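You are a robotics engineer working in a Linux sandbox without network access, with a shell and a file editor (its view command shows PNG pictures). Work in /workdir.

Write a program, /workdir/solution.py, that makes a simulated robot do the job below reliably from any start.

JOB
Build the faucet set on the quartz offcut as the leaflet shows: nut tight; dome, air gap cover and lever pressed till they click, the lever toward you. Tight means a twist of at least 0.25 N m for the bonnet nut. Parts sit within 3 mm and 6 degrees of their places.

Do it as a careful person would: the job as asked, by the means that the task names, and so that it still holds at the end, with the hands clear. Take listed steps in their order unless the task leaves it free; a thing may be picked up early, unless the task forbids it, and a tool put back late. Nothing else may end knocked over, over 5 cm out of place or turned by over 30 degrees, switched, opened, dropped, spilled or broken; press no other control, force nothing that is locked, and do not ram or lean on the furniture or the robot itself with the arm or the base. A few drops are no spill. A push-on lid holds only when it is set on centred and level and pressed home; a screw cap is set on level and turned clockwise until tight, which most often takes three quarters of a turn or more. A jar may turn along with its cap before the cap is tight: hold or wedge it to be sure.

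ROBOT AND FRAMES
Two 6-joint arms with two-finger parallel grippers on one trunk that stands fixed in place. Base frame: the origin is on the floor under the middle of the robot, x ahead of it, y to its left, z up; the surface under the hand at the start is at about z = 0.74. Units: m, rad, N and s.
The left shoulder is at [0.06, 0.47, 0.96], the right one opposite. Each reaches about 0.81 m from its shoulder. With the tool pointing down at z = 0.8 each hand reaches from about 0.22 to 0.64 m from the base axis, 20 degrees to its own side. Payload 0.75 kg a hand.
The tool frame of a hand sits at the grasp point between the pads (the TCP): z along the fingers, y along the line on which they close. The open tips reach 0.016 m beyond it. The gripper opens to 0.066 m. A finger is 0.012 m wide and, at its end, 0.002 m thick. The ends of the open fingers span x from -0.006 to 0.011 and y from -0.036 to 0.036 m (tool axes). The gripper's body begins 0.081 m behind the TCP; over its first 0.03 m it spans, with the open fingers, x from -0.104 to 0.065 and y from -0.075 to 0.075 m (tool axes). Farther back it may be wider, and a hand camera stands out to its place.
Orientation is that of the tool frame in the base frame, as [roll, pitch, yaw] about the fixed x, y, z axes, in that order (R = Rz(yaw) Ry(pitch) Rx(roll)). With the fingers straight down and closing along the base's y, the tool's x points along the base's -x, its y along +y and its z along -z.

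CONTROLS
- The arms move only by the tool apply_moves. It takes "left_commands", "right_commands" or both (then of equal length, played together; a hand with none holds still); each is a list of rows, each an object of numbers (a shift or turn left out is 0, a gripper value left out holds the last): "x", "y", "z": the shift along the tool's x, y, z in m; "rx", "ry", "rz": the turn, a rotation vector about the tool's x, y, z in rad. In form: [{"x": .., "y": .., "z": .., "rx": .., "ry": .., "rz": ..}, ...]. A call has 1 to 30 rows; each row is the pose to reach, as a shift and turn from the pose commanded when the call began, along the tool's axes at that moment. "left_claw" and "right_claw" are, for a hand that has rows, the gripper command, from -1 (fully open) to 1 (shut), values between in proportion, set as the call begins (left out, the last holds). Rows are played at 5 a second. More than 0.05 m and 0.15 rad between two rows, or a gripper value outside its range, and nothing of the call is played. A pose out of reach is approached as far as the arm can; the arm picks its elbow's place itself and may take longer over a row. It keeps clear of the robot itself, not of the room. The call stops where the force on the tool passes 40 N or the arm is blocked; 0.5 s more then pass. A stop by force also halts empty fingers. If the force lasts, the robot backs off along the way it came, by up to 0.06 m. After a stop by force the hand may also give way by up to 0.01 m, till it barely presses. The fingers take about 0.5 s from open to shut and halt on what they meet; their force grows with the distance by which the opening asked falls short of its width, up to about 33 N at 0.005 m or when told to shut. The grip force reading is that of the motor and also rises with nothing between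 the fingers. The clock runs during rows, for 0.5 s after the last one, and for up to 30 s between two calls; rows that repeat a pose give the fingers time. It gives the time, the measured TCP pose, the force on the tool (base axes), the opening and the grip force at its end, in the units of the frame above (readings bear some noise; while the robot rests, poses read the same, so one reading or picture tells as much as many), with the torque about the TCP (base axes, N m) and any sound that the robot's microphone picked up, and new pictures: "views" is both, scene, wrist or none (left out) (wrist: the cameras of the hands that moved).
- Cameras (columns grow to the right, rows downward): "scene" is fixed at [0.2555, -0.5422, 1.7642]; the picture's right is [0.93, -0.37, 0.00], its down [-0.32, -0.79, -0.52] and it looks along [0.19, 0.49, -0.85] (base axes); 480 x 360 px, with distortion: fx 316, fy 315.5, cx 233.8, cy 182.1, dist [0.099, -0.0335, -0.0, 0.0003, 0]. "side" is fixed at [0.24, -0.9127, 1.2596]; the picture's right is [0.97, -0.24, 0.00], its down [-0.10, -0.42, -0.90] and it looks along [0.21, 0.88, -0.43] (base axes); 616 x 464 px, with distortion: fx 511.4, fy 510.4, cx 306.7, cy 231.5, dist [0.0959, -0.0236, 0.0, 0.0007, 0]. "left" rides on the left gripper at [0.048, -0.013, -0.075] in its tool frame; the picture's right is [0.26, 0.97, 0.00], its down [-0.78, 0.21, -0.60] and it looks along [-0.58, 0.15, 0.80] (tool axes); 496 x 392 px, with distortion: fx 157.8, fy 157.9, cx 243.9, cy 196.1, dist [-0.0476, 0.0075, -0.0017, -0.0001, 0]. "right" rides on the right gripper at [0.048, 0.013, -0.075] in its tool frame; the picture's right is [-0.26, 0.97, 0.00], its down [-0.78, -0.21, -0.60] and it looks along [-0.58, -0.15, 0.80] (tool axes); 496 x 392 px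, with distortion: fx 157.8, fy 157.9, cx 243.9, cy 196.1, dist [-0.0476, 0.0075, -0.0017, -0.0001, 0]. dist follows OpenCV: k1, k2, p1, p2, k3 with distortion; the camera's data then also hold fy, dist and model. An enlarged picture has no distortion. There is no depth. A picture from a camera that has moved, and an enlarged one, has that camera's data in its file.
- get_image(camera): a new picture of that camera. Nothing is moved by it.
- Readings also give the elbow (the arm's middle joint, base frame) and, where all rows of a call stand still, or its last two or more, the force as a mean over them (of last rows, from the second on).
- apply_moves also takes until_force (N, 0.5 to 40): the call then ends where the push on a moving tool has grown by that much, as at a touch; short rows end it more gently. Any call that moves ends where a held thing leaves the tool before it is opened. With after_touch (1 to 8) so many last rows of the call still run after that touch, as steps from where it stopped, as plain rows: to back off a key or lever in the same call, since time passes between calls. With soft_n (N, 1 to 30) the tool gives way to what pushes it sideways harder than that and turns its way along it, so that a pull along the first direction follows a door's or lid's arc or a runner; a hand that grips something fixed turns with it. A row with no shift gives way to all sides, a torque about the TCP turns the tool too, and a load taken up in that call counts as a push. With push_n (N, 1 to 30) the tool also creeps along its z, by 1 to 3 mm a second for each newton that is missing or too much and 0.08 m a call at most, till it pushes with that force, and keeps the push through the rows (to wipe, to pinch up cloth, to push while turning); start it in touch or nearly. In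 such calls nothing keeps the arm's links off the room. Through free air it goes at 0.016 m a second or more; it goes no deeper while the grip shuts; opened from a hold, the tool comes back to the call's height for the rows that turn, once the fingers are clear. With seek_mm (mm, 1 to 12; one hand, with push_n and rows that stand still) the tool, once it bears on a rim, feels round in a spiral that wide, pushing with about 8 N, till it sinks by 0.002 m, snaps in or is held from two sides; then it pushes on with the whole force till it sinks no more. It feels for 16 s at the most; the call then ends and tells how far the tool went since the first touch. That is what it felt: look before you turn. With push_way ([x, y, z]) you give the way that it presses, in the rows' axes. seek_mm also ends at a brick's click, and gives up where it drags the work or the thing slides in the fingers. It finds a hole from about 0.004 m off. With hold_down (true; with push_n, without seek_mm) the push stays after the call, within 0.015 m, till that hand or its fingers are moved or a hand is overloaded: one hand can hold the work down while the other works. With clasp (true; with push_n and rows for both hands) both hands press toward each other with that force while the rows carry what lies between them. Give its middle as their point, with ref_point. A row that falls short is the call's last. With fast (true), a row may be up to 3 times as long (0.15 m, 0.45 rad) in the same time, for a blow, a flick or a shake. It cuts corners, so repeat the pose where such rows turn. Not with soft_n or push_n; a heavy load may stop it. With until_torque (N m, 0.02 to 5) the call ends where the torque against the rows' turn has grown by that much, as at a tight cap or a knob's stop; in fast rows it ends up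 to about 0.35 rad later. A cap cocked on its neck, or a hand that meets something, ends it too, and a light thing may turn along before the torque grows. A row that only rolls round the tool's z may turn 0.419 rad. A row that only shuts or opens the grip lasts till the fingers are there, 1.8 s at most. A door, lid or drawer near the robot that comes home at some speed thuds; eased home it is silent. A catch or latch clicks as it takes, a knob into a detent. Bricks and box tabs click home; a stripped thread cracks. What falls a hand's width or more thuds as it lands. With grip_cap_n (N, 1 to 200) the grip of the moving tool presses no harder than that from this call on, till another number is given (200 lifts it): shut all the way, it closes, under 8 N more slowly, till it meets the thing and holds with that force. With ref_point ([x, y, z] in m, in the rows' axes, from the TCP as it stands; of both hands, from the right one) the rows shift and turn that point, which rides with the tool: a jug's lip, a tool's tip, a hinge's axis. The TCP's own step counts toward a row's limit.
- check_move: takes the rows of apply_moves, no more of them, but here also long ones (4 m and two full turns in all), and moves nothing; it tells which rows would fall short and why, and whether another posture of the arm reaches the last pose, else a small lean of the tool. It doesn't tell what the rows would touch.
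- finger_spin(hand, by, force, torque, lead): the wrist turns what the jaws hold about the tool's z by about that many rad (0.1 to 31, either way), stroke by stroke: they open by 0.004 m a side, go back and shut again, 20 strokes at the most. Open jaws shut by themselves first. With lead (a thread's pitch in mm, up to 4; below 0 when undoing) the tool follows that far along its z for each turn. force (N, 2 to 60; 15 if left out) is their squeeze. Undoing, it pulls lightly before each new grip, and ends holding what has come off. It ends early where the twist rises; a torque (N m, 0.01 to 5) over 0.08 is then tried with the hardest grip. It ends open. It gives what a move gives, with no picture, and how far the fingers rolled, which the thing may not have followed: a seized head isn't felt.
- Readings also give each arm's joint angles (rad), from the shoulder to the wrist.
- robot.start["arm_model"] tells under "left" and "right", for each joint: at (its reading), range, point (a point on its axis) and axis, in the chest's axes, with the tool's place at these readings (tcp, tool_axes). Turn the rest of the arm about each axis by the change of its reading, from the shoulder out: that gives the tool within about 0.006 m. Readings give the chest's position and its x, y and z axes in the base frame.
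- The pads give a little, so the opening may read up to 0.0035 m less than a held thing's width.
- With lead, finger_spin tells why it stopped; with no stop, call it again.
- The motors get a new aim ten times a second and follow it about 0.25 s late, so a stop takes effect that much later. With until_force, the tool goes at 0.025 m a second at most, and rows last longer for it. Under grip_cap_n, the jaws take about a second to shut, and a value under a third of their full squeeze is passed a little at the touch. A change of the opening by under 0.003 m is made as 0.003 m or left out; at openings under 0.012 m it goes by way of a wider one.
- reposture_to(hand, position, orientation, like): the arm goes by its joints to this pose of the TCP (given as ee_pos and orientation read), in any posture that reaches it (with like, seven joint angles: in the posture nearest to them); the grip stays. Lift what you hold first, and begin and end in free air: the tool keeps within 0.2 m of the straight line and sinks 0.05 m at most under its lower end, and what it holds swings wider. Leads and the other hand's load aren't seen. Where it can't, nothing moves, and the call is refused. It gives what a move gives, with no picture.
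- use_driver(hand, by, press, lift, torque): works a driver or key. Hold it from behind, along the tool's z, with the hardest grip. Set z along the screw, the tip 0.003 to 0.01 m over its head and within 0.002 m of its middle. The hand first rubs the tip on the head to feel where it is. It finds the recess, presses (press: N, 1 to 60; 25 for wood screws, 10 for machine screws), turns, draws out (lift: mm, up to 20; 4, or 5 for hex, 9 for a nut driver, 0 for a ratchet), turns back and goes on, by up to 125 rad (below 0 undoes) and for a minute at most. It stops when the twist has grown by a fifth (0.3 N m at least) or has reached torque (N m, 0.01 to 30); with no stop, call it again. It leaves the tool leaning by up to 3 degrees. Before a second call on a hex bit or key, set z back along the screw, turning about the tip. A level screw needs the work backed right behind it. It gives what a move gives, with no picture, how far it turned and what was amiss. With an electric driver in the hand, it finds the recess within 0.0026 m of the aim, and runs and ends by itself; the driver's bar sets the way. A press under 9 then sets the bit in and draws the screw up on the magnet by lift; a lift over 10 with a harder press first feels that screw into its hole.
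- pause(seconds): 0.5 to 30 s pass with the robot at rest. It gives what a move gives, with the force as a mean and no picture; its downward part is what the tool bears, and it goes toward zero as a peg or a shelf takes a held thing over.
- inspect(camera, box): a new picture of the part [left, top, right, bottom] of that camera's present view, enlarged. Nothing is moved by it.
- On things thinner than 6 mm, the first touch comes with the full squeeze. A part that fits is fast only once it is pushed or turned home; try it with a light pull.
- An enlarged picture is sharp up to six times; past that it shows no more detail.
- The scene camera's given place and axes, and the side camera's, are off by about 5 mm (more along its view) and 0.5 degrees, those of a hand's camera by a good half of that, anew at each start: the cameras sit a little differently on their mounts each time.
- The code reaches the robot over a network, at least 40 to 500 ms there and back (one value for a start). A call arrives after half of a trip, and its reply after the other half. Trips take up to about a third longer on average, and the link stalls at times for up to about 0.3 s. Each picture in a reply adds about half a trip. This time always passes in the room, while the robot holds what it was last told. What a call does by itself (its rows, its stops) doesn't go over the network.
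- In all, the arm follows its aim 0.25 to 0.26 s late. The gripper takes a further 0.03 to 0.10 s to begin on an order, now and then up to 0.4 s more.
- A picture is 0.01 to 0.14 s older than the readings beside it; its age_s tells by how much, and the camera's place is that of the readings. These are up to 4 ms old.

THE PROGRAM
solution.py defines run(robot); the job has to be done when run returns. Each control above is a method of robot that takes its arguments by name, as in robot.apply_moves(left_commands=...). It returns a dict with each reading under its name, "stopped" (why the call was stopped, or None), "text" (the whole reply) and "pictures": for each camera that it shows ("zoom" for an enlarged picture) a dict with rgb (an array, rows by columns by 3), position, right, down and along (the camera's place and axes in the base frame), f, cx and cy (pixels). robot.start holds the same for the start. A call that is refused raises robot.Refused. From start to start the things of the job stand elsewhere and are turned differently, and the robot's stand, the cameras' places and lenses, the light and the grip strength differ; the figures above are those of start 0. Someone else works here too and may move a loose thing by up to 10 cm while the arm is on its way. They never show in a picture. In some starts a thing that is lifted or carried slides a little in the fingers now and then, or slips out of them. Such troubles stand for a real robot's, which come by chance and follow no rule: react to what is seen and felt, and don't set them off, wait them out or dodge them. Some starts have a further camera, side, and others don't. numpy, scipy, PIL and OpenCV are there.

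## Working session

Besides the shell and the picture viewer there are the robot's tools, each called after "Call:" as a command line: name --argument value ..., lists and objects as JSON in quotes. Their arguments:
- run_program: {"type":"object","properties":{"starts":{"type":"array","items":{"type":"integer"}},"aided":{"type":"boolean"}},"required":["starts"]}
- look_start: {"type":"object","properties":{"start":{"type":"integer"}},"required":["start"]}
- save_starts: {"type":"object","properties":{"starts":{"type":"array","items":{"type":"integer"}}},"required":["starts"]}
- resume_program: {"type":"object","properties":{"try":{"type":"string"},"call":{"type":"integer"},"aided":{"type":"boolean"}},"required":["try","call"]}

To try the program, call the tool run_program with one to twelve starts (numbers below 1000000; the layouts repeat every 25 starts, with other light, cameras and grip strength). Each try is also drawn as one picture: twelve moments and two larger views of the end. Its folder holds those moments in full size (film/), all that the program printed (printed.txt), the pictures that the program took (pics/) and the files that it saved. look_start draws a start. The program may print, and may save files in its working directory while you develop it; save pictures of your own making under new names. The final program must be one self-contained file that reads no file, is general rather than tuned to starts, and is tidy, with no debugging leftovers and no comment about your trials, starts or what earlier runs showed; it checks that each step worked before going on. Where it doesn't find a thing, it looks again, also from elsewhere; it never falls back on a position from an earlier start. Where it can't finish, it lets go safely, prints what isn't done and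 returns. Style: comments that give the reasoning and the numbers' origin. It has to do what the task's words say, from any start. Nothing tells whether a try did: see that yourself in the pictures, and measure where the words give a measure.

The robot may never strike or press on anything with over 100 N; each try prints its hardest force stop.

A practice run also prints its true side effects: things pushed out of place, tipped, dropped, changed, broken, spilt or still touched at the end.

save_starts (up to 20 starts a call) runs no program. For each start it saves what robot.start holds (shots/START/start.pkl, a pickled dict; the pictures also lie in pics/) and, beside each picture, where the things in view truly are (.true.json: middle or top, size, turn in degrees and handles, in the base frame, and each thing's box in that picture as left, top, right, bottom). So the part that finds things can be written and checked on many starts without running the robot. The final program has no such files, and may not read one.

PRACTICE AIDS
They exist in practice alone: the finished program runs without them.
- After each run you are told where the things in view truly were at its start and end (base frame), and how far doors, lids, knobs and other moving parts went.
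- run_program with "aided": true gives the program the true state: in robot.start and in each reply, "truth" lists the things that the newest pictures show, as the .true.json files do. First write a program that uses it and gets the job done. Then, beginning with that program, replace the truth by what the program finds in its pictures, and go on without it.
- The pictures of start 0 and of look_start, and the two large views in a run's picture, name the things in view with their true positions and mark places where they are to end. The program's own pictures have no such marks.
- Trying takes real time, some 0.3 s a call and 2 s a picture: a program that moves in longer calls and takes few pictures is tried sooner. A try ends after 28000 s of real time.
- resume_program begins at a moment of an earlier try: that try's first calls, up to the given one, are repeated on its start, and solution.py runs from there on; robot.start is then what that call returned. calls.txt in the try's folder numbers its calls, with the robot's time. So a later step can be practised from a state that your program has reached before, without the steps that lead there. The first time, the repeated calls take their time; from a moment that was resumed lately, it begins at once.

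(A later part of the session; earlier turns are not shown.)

```bash
cd /workdir; cat src/a_geometry.py src/b_shapes.py; sed -n 30,100p src/c_models.py
```

```text
from collections import namedtuple
from contextlib import suppress
from functools import cached_property, lru_cache, partial
from itertools import islice, pairwise

import cv2
import numpy as np
from scipy.spatial import ConvexHull, cKDTree
from scipy.spatial.transform import Rotation

MM = 0.001
DEG = np.pi / 180
X, Y, Z = np.eye(3)
IDENTITY = np.eye(4)


class Trouble(Exception):
    """A step didn't work out."""


# ----------------------------------------------------------------------------
# Poses: 4x4 matrices, in metres
# ----------------------------------------------------------------------------

def rot(vector):
    vector = np.asarray(vector, float)
    return Rotation.from_rotvec(vector.reshape(-1, 3)).as_matrix().reshape(vector.shape + (3,))


def spin(axis, angles):
    """Turns by any number of angles about one unit axis."""
    angles, K = np.asarray(angles)[..., None, None], np.cross(np.eye(3), axis)
    return np.eye(3) + np.sin(angles) * K + (1 - np.cos(angles)) * (K @ K)


def rotvec(R):
    return Rotation.from_matrix(R[..., :3, :3]).as_rotvec()


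def pose(p=(0, 0, 0), R=np.eye(3)):
    T = np.zeros(np.broadcast_shapes(np.shape(p)[:-1], np.shape(R)[:-2]) + (4, 4))
    T[..., :3, :3], T[..., :3, 3], T[..., 3, 3] = R, p, 1
    return T


def inverse(T):
    R = T[..., :3, :3].swapaxes(-1, -2)
    return pose(-(R @ T[..., :3, 3:])[..., 0], R)


def apply(T, points):
    return np.asarray(points) @ T[:3, :3].T + T[:3, 3]


def moved(T, shift=(0, 0, 0), turn=(0, 0, 0)):
    """T shifted, and turned about its own origin, both along the outer axes."""
    return pose(T[..., :3, 3] + shift, rot(turn) @ T[..., :3, :3])


def orbit(T, point, turn):
    """T turned about a point, by a rotation vector."""
    return pose(point, rot(turn)) @ pose(-np.asarray(point)) @ T


def difference(A, B):
    """The shift and turn that bring B to A, as six numbers."""
    return np.r_[A[:3, 3] - B[:3, 3], rotvec(A[:3, :3] @ B[:3, :3].T)]


def norm(v):
    return np.linalg.norm(v, axis=-1)


def unit(v):
    v = np.asarray(v, float)
    return v / np.maximum(norm(v)[..., None], 1e-12)


def wrap(angle):
    return (angle + np.pi) % (2 * np.pi) - np.pi


def bearing(v):
    return np.arctan2(v[..., 1], v[..., 0])


def swing(a, b):
    """The smallest turn, as a rotation vector, that brings direction a to b."""
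    axis = np.cross(a, b)
    if norm(axis) < 1e-9:
        return np.pi * unit(np.cross(a, [0.6, 0.8, 0.1])) * (np.dot(a, b) < 0)
    return unit(axis) * np.arctan2(norm(axis), np.dot(a, b))


def angle_between(a, b):
    return np.arccos(np.clip(np.sum(unit(a) * unit(b), -1), -1, 1))


# ----------------------------------------------------------------------------
# Solids: what a camera can see of them and what a hand can bump into
# ----------------------------------------------------------------------------

GREY, WHITE, BRASS, BLUE, RED, DARK = range(6)
COLOURS = {"white": WHITE, "brass": BRASS, "blue": BLUE, "red": RED, "dark": DARK}


def spaced(a, b, step):
    """Points about a step apart along the line from a to b."""
    n = max(1, int(round(norm(b - a) / step)))
    return a + (b - a) * ((np.arange(n) + 0.5) / n)[:, None]


def edge_rows(points, tangent, normal_a, normal_b, crease):
    """Edge samples: place, direction, both faces' normals, and how plainly the
    edge shows where it isn't part of the outline (0 to 1)."""
    columns = [np.broadcast_to(c, points.shape) for c in (points, tangent, normal_a, normal_b)]
    return np.column_stack(columns + [np.full(len(points), float(crease))])


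def transformed(table, T):
    """A table of a place and directions to each row, moved by T."""
    table = table.copy()
    for k in range(0, table.shape[1] - 2, 3):
        table[:, k:k + 3] = table[:, k:k + 3] @ T[:3, :3].T
    table[:, :3] += T[:3, 3]
    return table


class Turned:
    """A solid of revolution. The profile lists (radius, height[, crease]) in
    mm with the material on its left; one that doesn't end on the axis closes
    on itself."""

    def __init__(self, material, profile, at=(0, 0, 0), axis=Z, step=2 * MM):
        self.material = material
        self.frame = pose(np.array(at) * MM, rot(swing(Z, unit(axis))))
        closed = profile[0][0] > 0
        crease = [p[2] if len(p) > 2 else 0 for p in profile]
        corners = np.array([p[:2] for p in profile], float) * MM
        self.a = corners if closed else corners[:-1]
        self.b = np.roll(corners, -1, 0)[:len(self.a)]
        flat = unit(self.b - self.a)[:, ::-1] * [1, -1]
        self.radius = norm(corners).max()

        def ring(r, z, count, phase=0.0):
            t = (np.arange(count) + phase) * 2 * np.pi / count
            return np.column_stack([r * np.cos(t), r * np.sin(t), np.full(count, z)])

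        edges, skin = [], []
        for i, (r, z) in enumerate(corners):
            if r > 0:
                n = max(16, int(2 * np.pi * r / step))
                edges.append(edge_rows(ring(r, z, n), ring(1, 0, n, n / 4), ring(*flat[i - 1], n),
                                       ring(*flat[i], n), crease[i]))
        for a, b, normal in zip(self.a, self.b, flat):
            # 64 facets keep the outline within 0.12 % of the radius.
            for r, z in spaced(a, b, step) if abs(normal[0]) > 0.05 else ():
                edges.append(edge_rows(ring(r, z, 64), ring(*unit(b - a), 64), ring(*normal, 64, -0.5),
                                       ring(*normal, 64, 0.5), 0))
            bands = spaced(a, b, 1.5 * step)
            for r, z in bands:
                n = max(4, int(2 * np.pi * r / (1.5 * step)))
                area = 2 * np.pi * r * norm(b - a) / len(bands)
                skin.append(np.column_stack([ring(r, z, n), ring(*normal, n), np.full(n, area / n)]))
        self.edges, self.skin = transformed(np.vstack(edges), self.frame), transformed(np.vstack(skin), self.frame)
        self.middle = self.frame[:3, 3]

    def hit(self, origin, rays):
        """The multiple of each ray at which it first meets the solid."""
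        o, d = (origin - self.middle) @ self.frame[:3, :3], rays @ self.frame[:3, :3]
        rise = self.b[:, 1] - self.a[:, 1]
        rise = np.where(np.abs(rise) < 2e-5, 2e-5, rise)     # a flat face as a very blunt cone
        slope = (self.b[:, 0] - self.a[:, 0]) / rise
        r0, dr = self.a[:, 0] + slope * (o[2] - self.a[:, 1]), slope * d[:, 2:]
        A = (d[:, :2] ** 2).sum(1)[:, None] - dr ** 2
        B = (d[:, :2] @ o[:2])[:, None] - r0 * dr
        square = B * B - A * (o[:2] @ o[:2] - r0 ** 2)
        root, A = np.sqrt(np.maximum(square, 0)), np.where(A == 0, 1e-18, A)
        best = np.full(len(d), np.inf)
        for t in (-B - root) / A, (-B + root) / A:
            along = (o[2] + t * d[:, 2:] - self.a[:, 1]) / rise
            best = np.minimum(best, np.where((square >= 0) & (along >= 0) & (along <= 1) & (t > 0), t, np.inf).min(1))
        return best


class Hull:
    """The convex hull of corners given in mm."""

    def __init__(self, material, corners, crease=1.0, step=2 * MM):
        self.material = material
        hull = ConvexHull(np.array(corners, float) * MM)
        self.corners = hull.points[hull.vertices]
        self.planes = np.unique(hull.equations.round(7) + 0.0, axis=0)
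        self.middle = self.corners.mean(0)
        self.radius = norm(self.corners - self.middle).max()
        edges, skin = [], []
        for i, (facet, neighbours) in enumerate(zip(hull.simplices, hull.neighbors)):
            normal = hull.equations[i, :3]
            for k, j in enumerate(neighbours):
                bend = angle_between(normal, hull.equations[j, :3])
                if j > i and bend > 1e-3:
                    a, b = hull.points[np.delete(facet, k)]
                    edges.append(edge_rows(spaced(a, b, step), unit(b - a), normal, hull.equations[j, :3],
                                           crease * (bend > 30 * DEG)))
            a, b, c = hull.points[facet]
            lines = zip(spaced(a, b, 1.5 * step), spaced(c, b, 1.5 * step * norm(b - c) / norm(b - a)))
            points = np.vstack([spaced(u, v, 1.5 * step) for u, v in lines])
            area = norm(np.cross(b - a, c - a)) / 2
            skin.append(np.hstack([points, np.tile([*normal, area / len(points)], (len(points), 1))]))
        self.edges, self.skin = np.vstack(edges), np.vstack(skin)

    def hit(self, origin, rays):
        rate = rays @ self.planes[:, :3].T
        t = -(self.planes[:, :3] @ origin + self.planes[:, 3]) / np.where(rate == 0, 1e-18, rate)
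        enter, leave = np.where(rate < 0, t, -np.inf).max(1), np.where(rate >= 0, t, np.inf).min(1)
        return np.where((enter <= leave) & (enter > 0), enter, np.inf)


def block(material, xs, ys, zs, **options):
    return Hull(material, [(x, y, z) for x in xs for y in ys for z in zs], **options)


def rod(material, radius, start, end):
    way = np.subtract(end, start)
    return Turned(material, [(0, 0), (radius, 0), (radius, norm(way)), (0, norm(way))], start, way)


class Shape:
    """Solids that move as one."""

    def __init__(self, *solids):
        self.solids = solids
        self.edges = np.vstack([s.edges for s in solids])
        self.skin = np.vstack([s.skin for s in solids])
        self.colours = np.concatenate([[COLOURS.get(s.material, GREY)] * len(s.skin) for s in solids])
        self.chrome = np.concatenate([[s.material == "chrome"] * len(s.skin) for s in solids])
        self.hull = self.edges[ConvexHull(self.edges[:, :3]).vertices, :3]
        self.middle = (self.hull.min(0) + self.hull.max(0)) / 2
        self.radius = norm(self.hull - self.middle).max()
        points = np.vstack([self.edges[:, :3], self.skin[:, :3]])
        self.cloud = points[np.unique(np.floor(points / (3 * MM)), axis=0, return_index=True)[1]]

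    def hit(self, T, origin, rays):
        origin, rays = (origin - T[:3, 3]) @ T[:3, :3], rays @ T[:3, :3]
        best, directions = np.full(len(rays), np.inf), unit(rays)
        for solid in self.solids:
            to = solid.middle - origin
            near = np.flatnonzero(to @ to - (directions @ to) ** 2 < solid.radius ** 2)
            if len(near):
                best[near] = np.minimum(best[near], solid.hit(origin, rays[near]))
        return best


class Assembly:
    """The slab's shape with parts mounted on it, to be fitted as one. The parts
    lend only their round cores, which look the same however they are turned."""

    def __init__(self, slab, parts):
        self.members = [(slab, IDENTITY)] + parts
        self.edges = np.vstack([slab.edges] + [transformed(shape.edges[norm(shape.edges[:, :2]) < 0.03], T) for shape, T in parts])

    def hit(self, T, origin, rays):
        return np.min([shape.hit(T @ U, origin, rays) for shape, U in self.members], 0)


def gap(hulls, T, points, limit=0.04):
    """About how far the nearest point lies outside convex solids at the pose T."""
    local = apply(inverse(T), points)
    corners = np.vstack([hull.corners for hull in hulls])
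    for k in range(3):
        local = local[(local[:, k] > corners[:, k].min() - limit) & (local[:, k] < corners[:, k].max() + limit)]
    for hull in hulls:
        near = local[norm(local - hull.middle) < hull.radius + limit]
        if len(near):
            limit = min(limit, (hull.planes[:, :3] @ near.T + hull.planes[:, 3:]).max(0).min())
    return limit


def unhidden(eye, points, scene):
    """Which points can be seen from the eye past a list of (shape, pose)."""
    clear = np.ones(len(points), bool)
    for shape, T in scene:
        clear[clear] = shape.hit(T, eye, points[clear] - eye) > 1
    return clear


              Turned("dark", [(0, 43), (19.5, 43), (19.5, 0, 1), (20, 0), (20, 44), (0, 44)]))
PUMP = Shape(Turned("white", [(0, 0), (3.1, 0), (5.6, 2.5), (5.6, 44.5), (0, 44.5)], step=FINE),
             Turned("chrome", [(0, 44.5), (12.9, 44.5, 1), (12.9, 59, 1), (5.1, 59, 0.7), (5.1, 75, 0.7),
                               (12.9, 75, 1), (12.9, 88), (11.4, 89.5, 1), (0, 89.5)], step=FINE),
             rod("chrome", 3.5, (-12, 0, 84), (-60, 0, 82)), rod("chrome", 3.3, (-59, 0, 83), (-66, 0, 74)))

# The slab with what is fixed to it: the faucet body, the air gap's stub and
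# the soap flange. The origin is on the body's axis in the slab's top face.
SIDE, SLAB_X, SLAB_Y = 95, 60, 140
SLAB = Shape(block("quartz", (-SLAB_X, SLAB_X), (-SLAB_Y, SLAB_Y), (-30, 0), step=4 * MM),
             Turned("brass", [(0, 0), (21.1, 0, 1), (21.1, 17.9, 1), (21.1, 20.1, 1), (21.1, 46.9, 1), (21.1, 49.1, 1),
                              (21.1, 74.5), (19.6, 76, 0.7), (19, 76, 0.7), (17.8, 74.8, 0.5), (17.8, 51), (0, 51)]),
             Turned("white", [(0, 0), (24, 0, 1), (24, 3, 0.5), (18.6, 3, 1), (18.6, 39, 0.5), (15.5, 42, 0.3),
                              (0, 42)], at=(0, SIDE, 0)),
             Turned("chrome", [(0, 0), (19.4, 0, 1), (19.4, 14, 1), (8.7, 14, 1), (6, 11.5, 1), (6, 1), (0, 1)],
                    at=(0, -SIDE, 0)))
POSTS = Shape(*SLAB.solids[1:])


def peg(x, y, radius, height):
    return Turned("wood", [(0, -55), (radius, -55, 0.5), (radius, height - 55, 1), (0, height - 55)], (x, y, 0),
                  step=3 * MM)


# The kit board under the slab, with its stands, in the slab's frame.
BOARD_X, BOARD_Y, BOARD_TOP, TABLE_TOP, TABLE_EDGE = (-150, 170), (-440, 440), -55.5, -67.5, -290
BOARD = Shape(block("wood", BOARD_X, BOARD_Y, (TABLE_TOP, BOARD_TOP), step=8 * MM))
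RING_PEGS = np.array([(-75, y, -48) for y in (215, 300, 385)])      # where a ring rests on a peg's shoulder
LEVER_PEG = np.array([120, -215, -50])
STANDS = Shape(peg(70, 215, 20.5, 33), peg(70, 395, 11.5, 44), peg(120, -215, 16, 5), peg(120, -215, 5, 18),
               peg(120, -300, 16, 43), *(peg(x, y, r, h) for x, y, _ in RING_PEGS for r, h in ((24, 7), (20, 11))))
# The A3 leaflet leans back on its easel, somewhere along the back of the board.
LEAFLET = Shape(Hull("white", [(x, y, z) for x, z in ((188, -67), (340, 200), (400, -67)) for y in (-213, 213)],
                     step=8 * MM))


# ----------------------------------------------------------------------------
# The gripper, in mm along the tool's axes, from the task's figures and from
# pictures that one hand took of the other
# ----------------------------------------------------------------------------

WIDEST = 0.066
# Cuts through a finger: z, the span in x, and the span in y beyond half the opening.
FINGER_CUTS = [(16, (-1.3, 8.4), (0.2, 1.9)), (-20, (-13.6, 16.5), (3.3, 15.6)), (-36, (-24, 20), (4, 22)),
               (-52, (-33, 30), (5, 26)), (-75, (-26, 21), (6, 25))]
PAD = np.array([3.5, 0, 8]) * MM       # the middle of a fingertip's solid end
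PINCH = np.array([5, 0, 13]) * MM      # where the tapered fingers bear on a part


@lru_cache(maxsize=64)
def fingers(opening_mm, cuts=len(FINGER_CUTS)):
    return Shape(*(Hull("black", [(x, side * (opening_mm / 2 + y), z) for z, xs, ys in pair for x in xs for y in ys],
                        crease=0, step=(1 if cuts == 2 else 6) * MM)
                   for side in (1, -1) for pair in zip(FINGER_CUTS, FINGER_CUTS[1:cuts])))


TIPS = Shape(*fingers(round(WIDEST / MM), 2).solids)
TIPS.edges = TIPS.edges[TIPS.edges[:, 2] > -17 * MM]        # without the cut where the model ends


@lru_cache(maxsize=2)
def palm(camera_side):
    """The rail, the wrist, the hand camera on its stalk and the bracket opposite."""
    coarse = dict(step=10 * MM)
    return Shape(block("black", (-30, 20), (-75, 75), (-105, -75), **coarse),
                 block("black", (-34, 30), (-35, 35), (-215, -105), **coarse),
                 block("black", (20, 65), (-2 * camera_side, 32 * camera_side), (-96, -68), **coarse),
                 block("black", (-125, -30), (-26, 26), (-148, -92), **coarse))
```

```bash
cd /workdir; ls; cat mk.py; head -30 src/a_geometry.py; ls runs | tail -15
```

```text
acc.py
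aq.py
base.py
both.sh
cal.pkl
cl.py
dev.py
dev_old.py
ev.py
fv.py
lst.py
mk.py
mon.sh
mont.py
old
pics
runs
sh.py
shots
show.py
solution.py
src
st_poses.pkl
start0
t.py
t10.py
t11.py
t12.py
t13.py
t14.py
t15.py
t16.py
t17.py
t18.py
t19.py
t2.py
t20.py
t21.py
t22.py
t22o.py
t23.py
t24.py
t25.py
t26.py
t27.py
t28.py
t29.py
t3.py
t30.py
t31.py
t32.py
t33.py
t34.py
t35.py
t36.py
t37.py
t38.py
t39.py
t4.py
t40.py
t41.py
t42.py
t43.py
t44.py
t45.py
t46.py
t47.py
t5.py
t6.py
t7.py
t8.py
t9.py
tm.py
tr.py
v
x
import sys,glob,re
s=''.join(open(f).read() for f in sorted(glob.glob('/workdir/src/*.py')))
if len(sys.argv)==1:
    s=re.sub(r'(?m)^ *(for picture in pictures: |if aside: )?note\(.*\n','',s)
    assert 'note(' not in s and 'truth(' not in s
for f in sys.argv[1:]: s+='\n\n'+open(f).read()
compile(s,'solution.py','exec')
open('/workdir/solution.py','w').write(s); print(len(s.splitlines()),'lines')
from collections import namedtuple
from contextlib import suppress
from functools import cached_property, lru_cache, partial
from itertools import islice, pairwise

import cv2
import numpy as np
from scipy.spatial import ConvexHull, cKDTree
from scipy.spatial.transform import Rotation

MM = 0.001
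DEG = np.pi / 180
X, Y, Z = np.eye(3)
IDENTITY = np.eye(4)


class Trouble(Exception):
    """A step didn't work out."""


# ----------------------------------------------------------------------------
# Poses: 4x4 matrices, in metres
# ----------------------------------------------------------------------------

def rot(vector):
    vector = np.asarray(vector, float)
    return Rotation.from_rotvec(vector.reshape(-1, 3)).as_matrix().reshape(vector.shape + (3,))


def spin(axis, angles):
025_start244
025_start246
025_start248
026_start236
027_start251
027_start253
027_start254
027_start256
027_start260
027_start261
027_start263
027_start266
027_start269
027_start272
027_start274
```

```bash
cd /workdir; cat src/j_run.py; cat src/i_hands.py
```

```text
def run(robot):
    hands = Hands(robot)
    try:
        hands.prepare()
        hands.build()
        print("The faucet set is built.")
    except (Trouble, robot.Refused) as trouble:
        print(f"Stopped: {trouble}.")
        print("Not done:", ", ".join(part.name for part in hands.parts if not part.mounted) or "the last check")
    hands.withdraw()


# ----------------------------------------------------------------------------
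# Handling the parts
# ----------------------------------------------------------------------------

# The nut sinks 1.5 mm a turn and is home after four turns.
PITCH, NUT_HOME = 1.5 * MM, 68.3 * MM


class Hands(Eyes):
    def rise(self, arm, height, **options):
        arm.follow(arm.line(moved(arm.tool(), height * upward(arm.tool()))), speed=0.06, rest=1, **options)

    def approach(self, arm, part, grasp):
        """Comes down on a part with open fingers, looking at it twice on the way."""
        def over(height):
            tool = part.T @ grasp.pose
            return moved(tool, height * upward(tool))

        top = max(apply(part.T, part.shape.hull)[:, 2].max(), 0, part.clear * part.on_post(part.T))
        # The sum of the rows sent strays from the commanded pose by some mm in a hundred calls.
        arm.aim_known = False
        self.travel(arm, arm.joints(over(top + 0.03 - over(0)[2, 3])), WIDEST)
        self.sight(arm, part, 4 * MM)
        arm.follow(arm.line(over(0.022)), speed=0.08, opening=grasp.opening, rest=1)
        if self.sight(arm, part, 2.5 * MM) > 9 * MM:
            raise Trouble(f"the {part.name} has been moved")
        arm.follow(arm.line(over(0.012)), speed=0.05, rest=1)
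        arm.follow(arm.line(over(MM)), speed=0.03, rest=1)
        arm.settle(over(0), 1 * MM)
        note("at grasp", off=difference(arm.tool(), over(0)) * 1000)
        if norm(difference(arm.tool(), over(0))[:3]) > 5 * MM:
            raise Trouble(f"the hand doesn't get to the {part.name}")

    def shut(self, arm, part, grasp, force=200):
        arm.set_grip(0, 4 if force == 200 else 6, grip_cap_n=force)
        note("gripped", width=arm.width * 1000, wanted=grasp.width * 1000, force=arm.reply[arm.side + "_gripper_force"])
        if force == 200:
            self.check_grip(arm, part, grasp)

    def pick(self, arm, part, grasp):
        self.approach(arm, part, grasp)
        self.shut(arm, part, grasp)
        self.held, self.hold, self.grasp, self.holder = part, inverse(arm.tool()) @ part.T, grasp, arm
        arm.follow(arm.line(raised(arm.tool(), part.lift)), speed=0.05, rest=1)

    def release(self, rise):
        arm, part = self.holder, self.held
        part.T, self.held = arm.tool() @ self.hold, None
        arm.set_grip(self.grasp.opening, 2)
        if self.grasp.back and part.on_post(part.T):
            arm.follow(arm.line(arm.tool() @ pose(-self.grasp.back * Z)), speed=0.04, rest=1)
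        self.rise(arm, rise)

    def put(self, site):
        """Sets the held part down for a new grip."""
        arm, part = self.holder, self.held
        self.travel(arm, arm.joints(raised(site @ inverse(self.hold), 0.03)))
        self.sight_held()
        goal = site @ inverse(self.hold)
        goal = raised(goal, max(-1 * MM, 0.5 * MM - self.headroom(arm, goal, self.grasp.opening)))
        arm.follow(arm.line(raised(goal, 6 * MM)), speed=0.05, rest=1)
        for _ in range(3):
            arm.follow([arm.joints(goal)], speed=0.02, rest=1)
            note("put", off=difference(arm.tool(), goal) * 1000)
            if difference(arm.tool(), goal)[2] < 1.8 * MM:
                break
        self.release(0.04)
        part.T = moved(site, (part.T - site)[:3, 3] * [1, 1, 0])

    def insert(self, site):
        """Lowers the held part over its post, presses it and lets go."""
        arm, part, planned, clicks = self.holder, self.held, self.hold, self.holder.clicks

        def at(z, shift=(0, 0, 0), turn=0):
            return moved(raised(site, z - site[2, 3]), shift, turn * Z) @ inverse(self.hold)

        def height():
            return (arm.tool() @ self.hold)[2, 3]

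        def look():
            self.sight_entry()
            if angle_between(self.hold[:3, 2], planned[:3, 2]) > 12 * DEG or norm((self.hold - planned)[:3, 3]) > 8 * MM:
                raise Trouble(f"the {part.name} has shifted in the fingers")

        self.travel(arm, arm.joints(at(part.clear + 12 * MM)))
        look()
        if part.clear > part.entry:
            arm.settle(at(part.clear + 6 * MM), 2 * MM)
            arm.follow(arm.line(at(part.entry + 8 * MM)), speed=0.04, rest=1)
            look()
        arm.settle(at(part.entry + 5 * MM), 1 * MM)
        note("settled", off=difference(arm.tool(), at(part.entry + 5 * MM)) * 1000)

        # The arm is soft (about 3 mm a newton), so a part that catches is pushed only lightly.
        drop = overreach(inverse(self.hold))
        bottom, entered, stalls = site[2, 3] + drop, part.entry - 8 * MM, 0
        rest = np.linspace(entered, bottom + (MM if drop else -2 * MM), 2 + int((entered - bottom) / 0.012))
        for z in np.r_[part.entry, part.entry - 4 * MM, rest]:
            arm.follow([arm.joints(at(z))], speed=0.03, rest=1)
            note("down", z=z * 1000, off=difference(arm.tool(), at(z)) * 1000, F=np.array(arm.reply[arm.side + "_ft_force"]))
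            if z == entered:
                # A part that has caught on one side swings in the fingers instead of stopping them.
                hold = self.hold
                look()
                self.hold = hold
            while height() > max(z + 3.5 * MM, bottom + 5 * MM):
                stalls += 1
                if stalls > 5:
                    raise Trouble(f"the {part.name} jams")
                look()
                here = height()
                arm.settle(at(here + 3 * MM), 1 * MM)
                # Feels for the way in along a circle, a keyed part turning to and fro as well.
                vigour = min(stalls, 3)
                radius, turn = 0.8 * MM * vigour, 3 * DEG * vigour * (part.facing == "keyed")
                circle = [at(here - MM, radius * spin(Z, phase)[0], turn * np.sin(phase)) for phase in np.arange(9) * np.pi / 4]
                arm.follow(arm.joints(np.array([at(here - MM)] + circle)), speed=0.02, force=-2 * vigour * Z)
                arm.follow([arm.joints(at(min(z, height())))], speed=0.03, rest=1)
                note("wiggled", stalls=stalls, before=here * 1000, after=height() * 1000)
        if not drop:
            self.bear_down(arm, np.linspace(0, part.press, 2 + part.press // 7)[1:], clicks)
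        part.fast = bool(part.presses) and arm.clicks > clicks
        self.release(max(0.03, part.clear + 0.02 - arm.tool()[2, 3]))

    @staticmethod
    def bear_down(arm, forces, clicks):
        """Presses ever harder till there is a click, and eases off again."""
        for force in forces:
            if arm.clicks == clicks and not arm.reply["stopped"]:
                arm.bear(arm.q, -force * Z)
                note("press", N=force, z=arm.tool()[2, 3] * 1000, F=np.array(arm.reply[arm.side + "_ft_force"]), w=arm.width * 1000)
        arm.bear(arm.q)

    def press(self, part):
        """Presses on a part's top with the fingertips, harder than a pinch can."""
        arm, grasp, _ = self.sweep(part, part.presses, 0)
        clicks = arm.clicks
        self.approach(arm, part, grasp)
        arm.follow([arm.joints(raised(part.T @ grasp.pose, -6 * MM))], speed=0.02, rest=1)
        self.bear_down(arm, (8, 16, 24, 30, 36, 50), clicks)
        part.fast = arm.clicks > clicks
        self.rise(arm, 0.03)

    @staticmethod
    def arc(arm, part, grasp, start, end):
        """Readings along the way of a grasp as the part turns about its axis."""
        turns = np.linspace(start, end, 2 + int(abs(end - start) / (8 * DEG)))[1:]
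        return arm.joints(part.T @ pose(R=spin(Z, turns)) @ grasp.pose)

    def tighten(self, nut):
        """Screws the nut down by strokes round its axis.

        The slab is loose, and a hand that went on turning a tight nut would
        drag it along. So the strokes are made with a light grip, which slips
        at about 0.2 N m, till the nut sinks no more.
        """
        arm, grasp, turn = self.sweep(nut, nut.handles, -150 * DEG)
        note("sweep", arm=arm.side, turn=turn / DEG, tilt=np.arccos(-grasp.pose[2, 2]) / DEG)
        yaw, before = bearing(nut.T[:3, 0]), np.inf
        self.approach(arm, nut, grasp)
        for _ in range(int(7 * 2 * np.pi / -turn)):
            # Seen from one posture, the height repeats to 0.05 mm.
            self.measure(nut, [arm.look(nut.T[:3, 3], 0.065)])
            nut.T = pose(nut.T[2, 3] * Z, spin(Z, yaw))
            sunk, before = before - nut.T[2, 3], nut.T[2, 3]
            if sunk < 0.5 * PITCH * -turn / (2 * np.pi):
                nut.fast = self.withstands(arm, nut, grasp, turn)
                if nut.fast:
                    break
            arm.settle(nut.T @ grasp.pose, 1.5 * MM)
            self.shut(arm, nut, grasp, 8)
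            for start, end in pairwise(np.linspace(0, turn, 4)):
                arm.follow(self.arc(arm, nut, grasp, start, end), speed=0.13, force=-2 * Z, rest=1)
                # Fingers that slip begin to drag the nut sideways; on a free one they stray 2.5 mm at most.
                if norm((arm.tool() - nut.T @ pose(R=spin(Z, end)) @ grasp.pose)[:2, 3]) > 4 * MM:
                    break
            note("stroke", z=before * 1000, end=end / DEG, M=arm.reply[arm.side + "_moment"][2], off=difference(arm.tool(), nut.T @ pose(R=spin(Z, end)) @ grasp.pose) * 1000)
            arm.follow([arm.q], opening=WIDEST, rest=1)
            arm.follow(self.arc(arm, nut, grasp, end, 0), rest=1)
        self.rise(arm, 0.06)

    def withstands(self, arm, nut, grasp, turn):
        """Twists the nut with the hardest grip, following it as it yields. Returns
        whether the twist read 0.6 N m three times: the 0.25 N m asked for, and
        more than the 0.3 N m of joint friction that turning a free nut reads."""
        # Shoulder and elbow have the most friction: this is done where they needn't move.
        turns = np.linspace(0, turn, 16)
        q = arm.joints(nut.T @ pose(R=spin(Z, turns)) @ grasp.pose)
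        first = turns[np.abs(np.diff(q, axis=0)[:12, 1:3]).sum(1).argmin()]
        arm.follow(self.arc(arm, nut, grasp, 0, first), rest=1)
        arm.settle(nut.T @ pose(R=spin(Z, first)) @ grasp.pose, 1.5 * MM)
        self.shut(arm, nut, grasp)
        start, firm = arm.tool(), 0
        for _ in range(20):
            turned = difference(arm.tool(), start)[5]
            here, ahead = orbit(start, 0 * Z, np.outer([turned, turned - 0.05], Z))
            # The nut has twelve flats, and even this grip slips on a corner: within 30 degrees
            # it meets a flat. Fingers that slip on one side only would roll off the nut.
            if firm == 3 or turned < -33 * DEG or norm(apply(arm.tool(), PINCH) - apply(here, PINCH)) > 3.5 * MM:
                break
            arm.bear(arm.joints(here), twist=-0.9 * Z, way=np.clip((arm.joints(ahead) - arm.joints(here)) / 0.01, -1, 1))
            if arm.reply["stopped"]:
                raise Trouble(arm.reply["stopped"])
            firm += arm.reply[arm.side + "_moment"][2] > 0.6
            note("twist", turned=turned / DEG, M=arm.reply[arm.side + "_moment"][2], w=arm.width * 1000)
        arm.bear(arm.q)
        arm.set_grip(WIDEST, 2)
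        arm.follow(self.arc(arm, nut, grasp, first + turned, 0), rest=1)
        return firm == 3

    def swivel(self, part):
        """Turns a mounted part till its front faces the robot."""
        # Half the tolerance, for its turn and for its middle's place; a little more after each try.
        allowed, turn = min(3 * DEG, 1.5 * MM / abs(part.shape.middle[0])), 0
        for ease in np.linspace(0, 1.5 * DEG, 6):
            if abs(bearing(part.T[:3, 0])) < allowed + ease:
                return
            # A round head rolls a few degrees farther than the fingers turn, so an overshoot is taken back by half.
            wanted = -part.misturn(bearing(part.T[:3, 0]))
            arm, grasp, turn = self.sweep(part, part.handles, wanted / 2 if wanted * turn < 0 else wanted)
            note("swivel", arm=arm.side, turn=turn / DEG)
            self.approach(arm, part, grasp)
            self.shut(arm, part, grasp, 12)
            self.check_grip(arm, part, grasp)
            for start, end in pairwise(np.linspace(0, turn, 2 + int(abs(turn) / (15 * DEG)))):
                arm.follow(self.arc(arm, part, grasp, start, end), speed=0.08, rest=1)
                # A free part reads up to 0.65 N m, mostly friction; at 2 N m the slab is dragged along.
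                if norm(arm.reply[arm.side + "_moment"]) > 1:
                    raise Trouble(f"the {part.name} doesn't turn freely")
            part.T = part.T @ pose(R=spin(Z, turn))
            arm.settle(part.T @ grasp.pose, 1.5 * MM)
            arm.set_grip(grasp.opening, 2)
            self.rise(arm, 0.03)
            self.measure(part)
        if abs(bearing(part.T[:3, 0])) > 5 * DEG:
            raise Trouble(f"the {part.name} doesn't stay turned toward the robot")

    def fasten(self, part):
        """Finishes a part that is on its post. Returns False if it has to be taken off and set on anew."""
        def within(height):
            return part.T[2, 3] < part.seat[2, 3] + height and part.T[2, 2] > np.cos(5 * DEG)

        self.measure(part)
        if part.shape is NUT and within(2.5 * MM):
            self.tighten(part)
            self.measure(part)
            if not part.fast or part.T[2, 3] > NUT_HOME + 2 * MM:
                raise Trouble("the nut isn't tight")
        for _ in range(2):
            if part.presses and not part.fast and within(8 * MM):
                self.press(part)
                self.measure(part)
        if not (part.fast if part.presses else within(2.5 * MM)):
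            return False
        # Even the keyed parts have some degrees of play.
        if part.facing:
            self.swivel(part)
        part.T = pose(NUT_HOME * Z if part.shape is NUT else part.seat[:3, 3], spin(Z, bearing(part.T[:3, 0])))
        part.mounted = True
        return True

    def recover(self):
        """Takes all force off, and lifts the hands clear of what they were at."""
        for arm in self.arms:
            if not arm.parked:
                arm.follow([arm.q], rest=1, may_stop=True)
                part, rise = self.held if arm is self.holder else None, 0.04
                if part:
                    part.T = arm.tool() @ self.hold
                    if arm.width > self.grasp.width / 2:
                        self.grasp = self.grasp._replace(width=arm.width)
                        rise = part.lift if part.on_post(part.T) else 0.01
                    else:
                        self.held = None
                        # Unless it was threaded on its post already, it has to be looked for.
                        if not part.on_post(part.T) or part.T[2, 3] > part.entry:
                            fallen = dropped(part.shape, part.T)
                            part.T = None if part.on_post(fallen) else fallen
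                elif arm.grip == 0 and arm.width > 2 * MM:
                    arm.set_grip(min(arm.width + 0.014, WIDEST), may_stop=True)
                self.rise(arm, rise, may_stop=True)

    def lay_aside(self):
        """Sets the held part down just as it hangs in the fingers."""
        arm, part = self.holder, self.held
        part.T = arm.tool() @ self.hold
        spots = np.unique([apply(T, part.shape.middle).round(3) for T in self.stagings(part)], axis=0)
        sites = np.array([dropped(part.shape, moved(orbit(part.T, part.middle, yaw * Z), spot - part.middle))
                          for spot in spots for yaw in YAWS])
        tools, cloud = sites @ inverse(self.hold), self.cloud(part)
        tools = raised(tools, np.maximum(-self.headroom(arm, tools), 0))
        tree, cost = cKDTree(cloud), awkwardness(arm.joints(tools)) + 20 * tools[:, 2, 3]
        for k in np.argsort(cost)[:np.isfinite(cost).sum()]:
            if min(self.room(arm, tools[k], cloud), tree.query(apply(sites[k], part.shape.cloud))[0].min()) > 10 * MM:
                return self.put(sites[k])
        raise Trouble(f"there is no place to put the {part.name} down")

    def mount(self, part, only_aside=False):
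        """Brings a part to its seat and fastens it, or only out from under the
        spout's place. Starts over after any trouble."""
        spout, bumped = next(other for other in self.parts if other.shape is SPOUT), False
        shunned, tries, losses, reason = [], 0, 0, f"the {part.name} doesn't go home"
        for _ in range(14):
            try:
                if not self.held:
                    # Whatever went wrong may have swung the spout or shifted the slab.
                    if bumped and spout.mounted and part is not spout:
                        bumped = False
                        self.fasten(spout)
                    if part.T is None or not part.on_post(part.T):
                        self.locate(part)
                    if part.on_post(part.T) and self.fasten(part):
                        return
                    if only_aside and not part.overhung(part.T):
                        return
                    leg = self.plan(part, shunned, part.sure and not only_aside)
                    if leg is None:
                        raise Trouble(f"no grip brings the {part.name} to its seat")
                    shunned.append((leg.arm, part.T @ leg.grasp.pose))
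                    self.pick(leg.arm, part, leg.grasp)
                    tries = 0
                self.sight_held()
                # A grip that has failed twice, or on a part whose marks weren't seen, is given up.
                leg = self.plan(part, direct=part.sure and tries < 2 and not only_aside)
                tries += 1
                if leg is None or tries > 4:
                    self.lay_aside()
                elif leg.final:
                    self.insert(leg.site)
                else:
                    self.put(leg.site)
            except (Trouble, self.robot.Refused) as trouble:
                note("TROUBLE", what=trouble)
                reason, losses, bumped = str(trouble), losses + (part.T is None), True
                self.recover()
                if losses > 3:
                    break
        raise Trouble(reason)

    def prepare(self):
        """Calibrates both arms and finds the parts."""
        left, right = self.arms
        for arm in self.arms:
            arm.assume(pose([0.55, 0, 0.74 - TABLE_TOP * MM]))
            arm.synchronise()
            arm.find_tips()
        self.find_slab(right)
        self.calibrate(right)
        left.assume(right.root @ inverse(right.base))
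        self.calibrate(left)
        self.survey()

    def build(self):
        """Mounts the parts in the leaflet's order."""
        for k, part in enumerate(self.parts):
            # What lies where the spout's tube is going to hang would be hard to get at.
            for later in self.parts[k + 1:] if part.shape is SPOUT else ():
                if later.T is not None and later.overhung(later.T):
                    self.mount(later, only_aside=True)
            self.mount(part)
        # Later steps may have brushed against what swivels.
        for part in self.parts:
            if part.facing == "swivels":
                self.mount(part)

    def withdraw(self):
        """Puts down what is held and draws both arms back."""
        for step in [self.lay_aside] * bool(self.held) + [partial(self.travel, arm, PARKED) for arm in self.arms if not arm.parked]:
            try:
                step()
            except (Trouble, self.robot.Refused) as trouble:
                print("While withdrawing:", trouble)
                self.recover()
```

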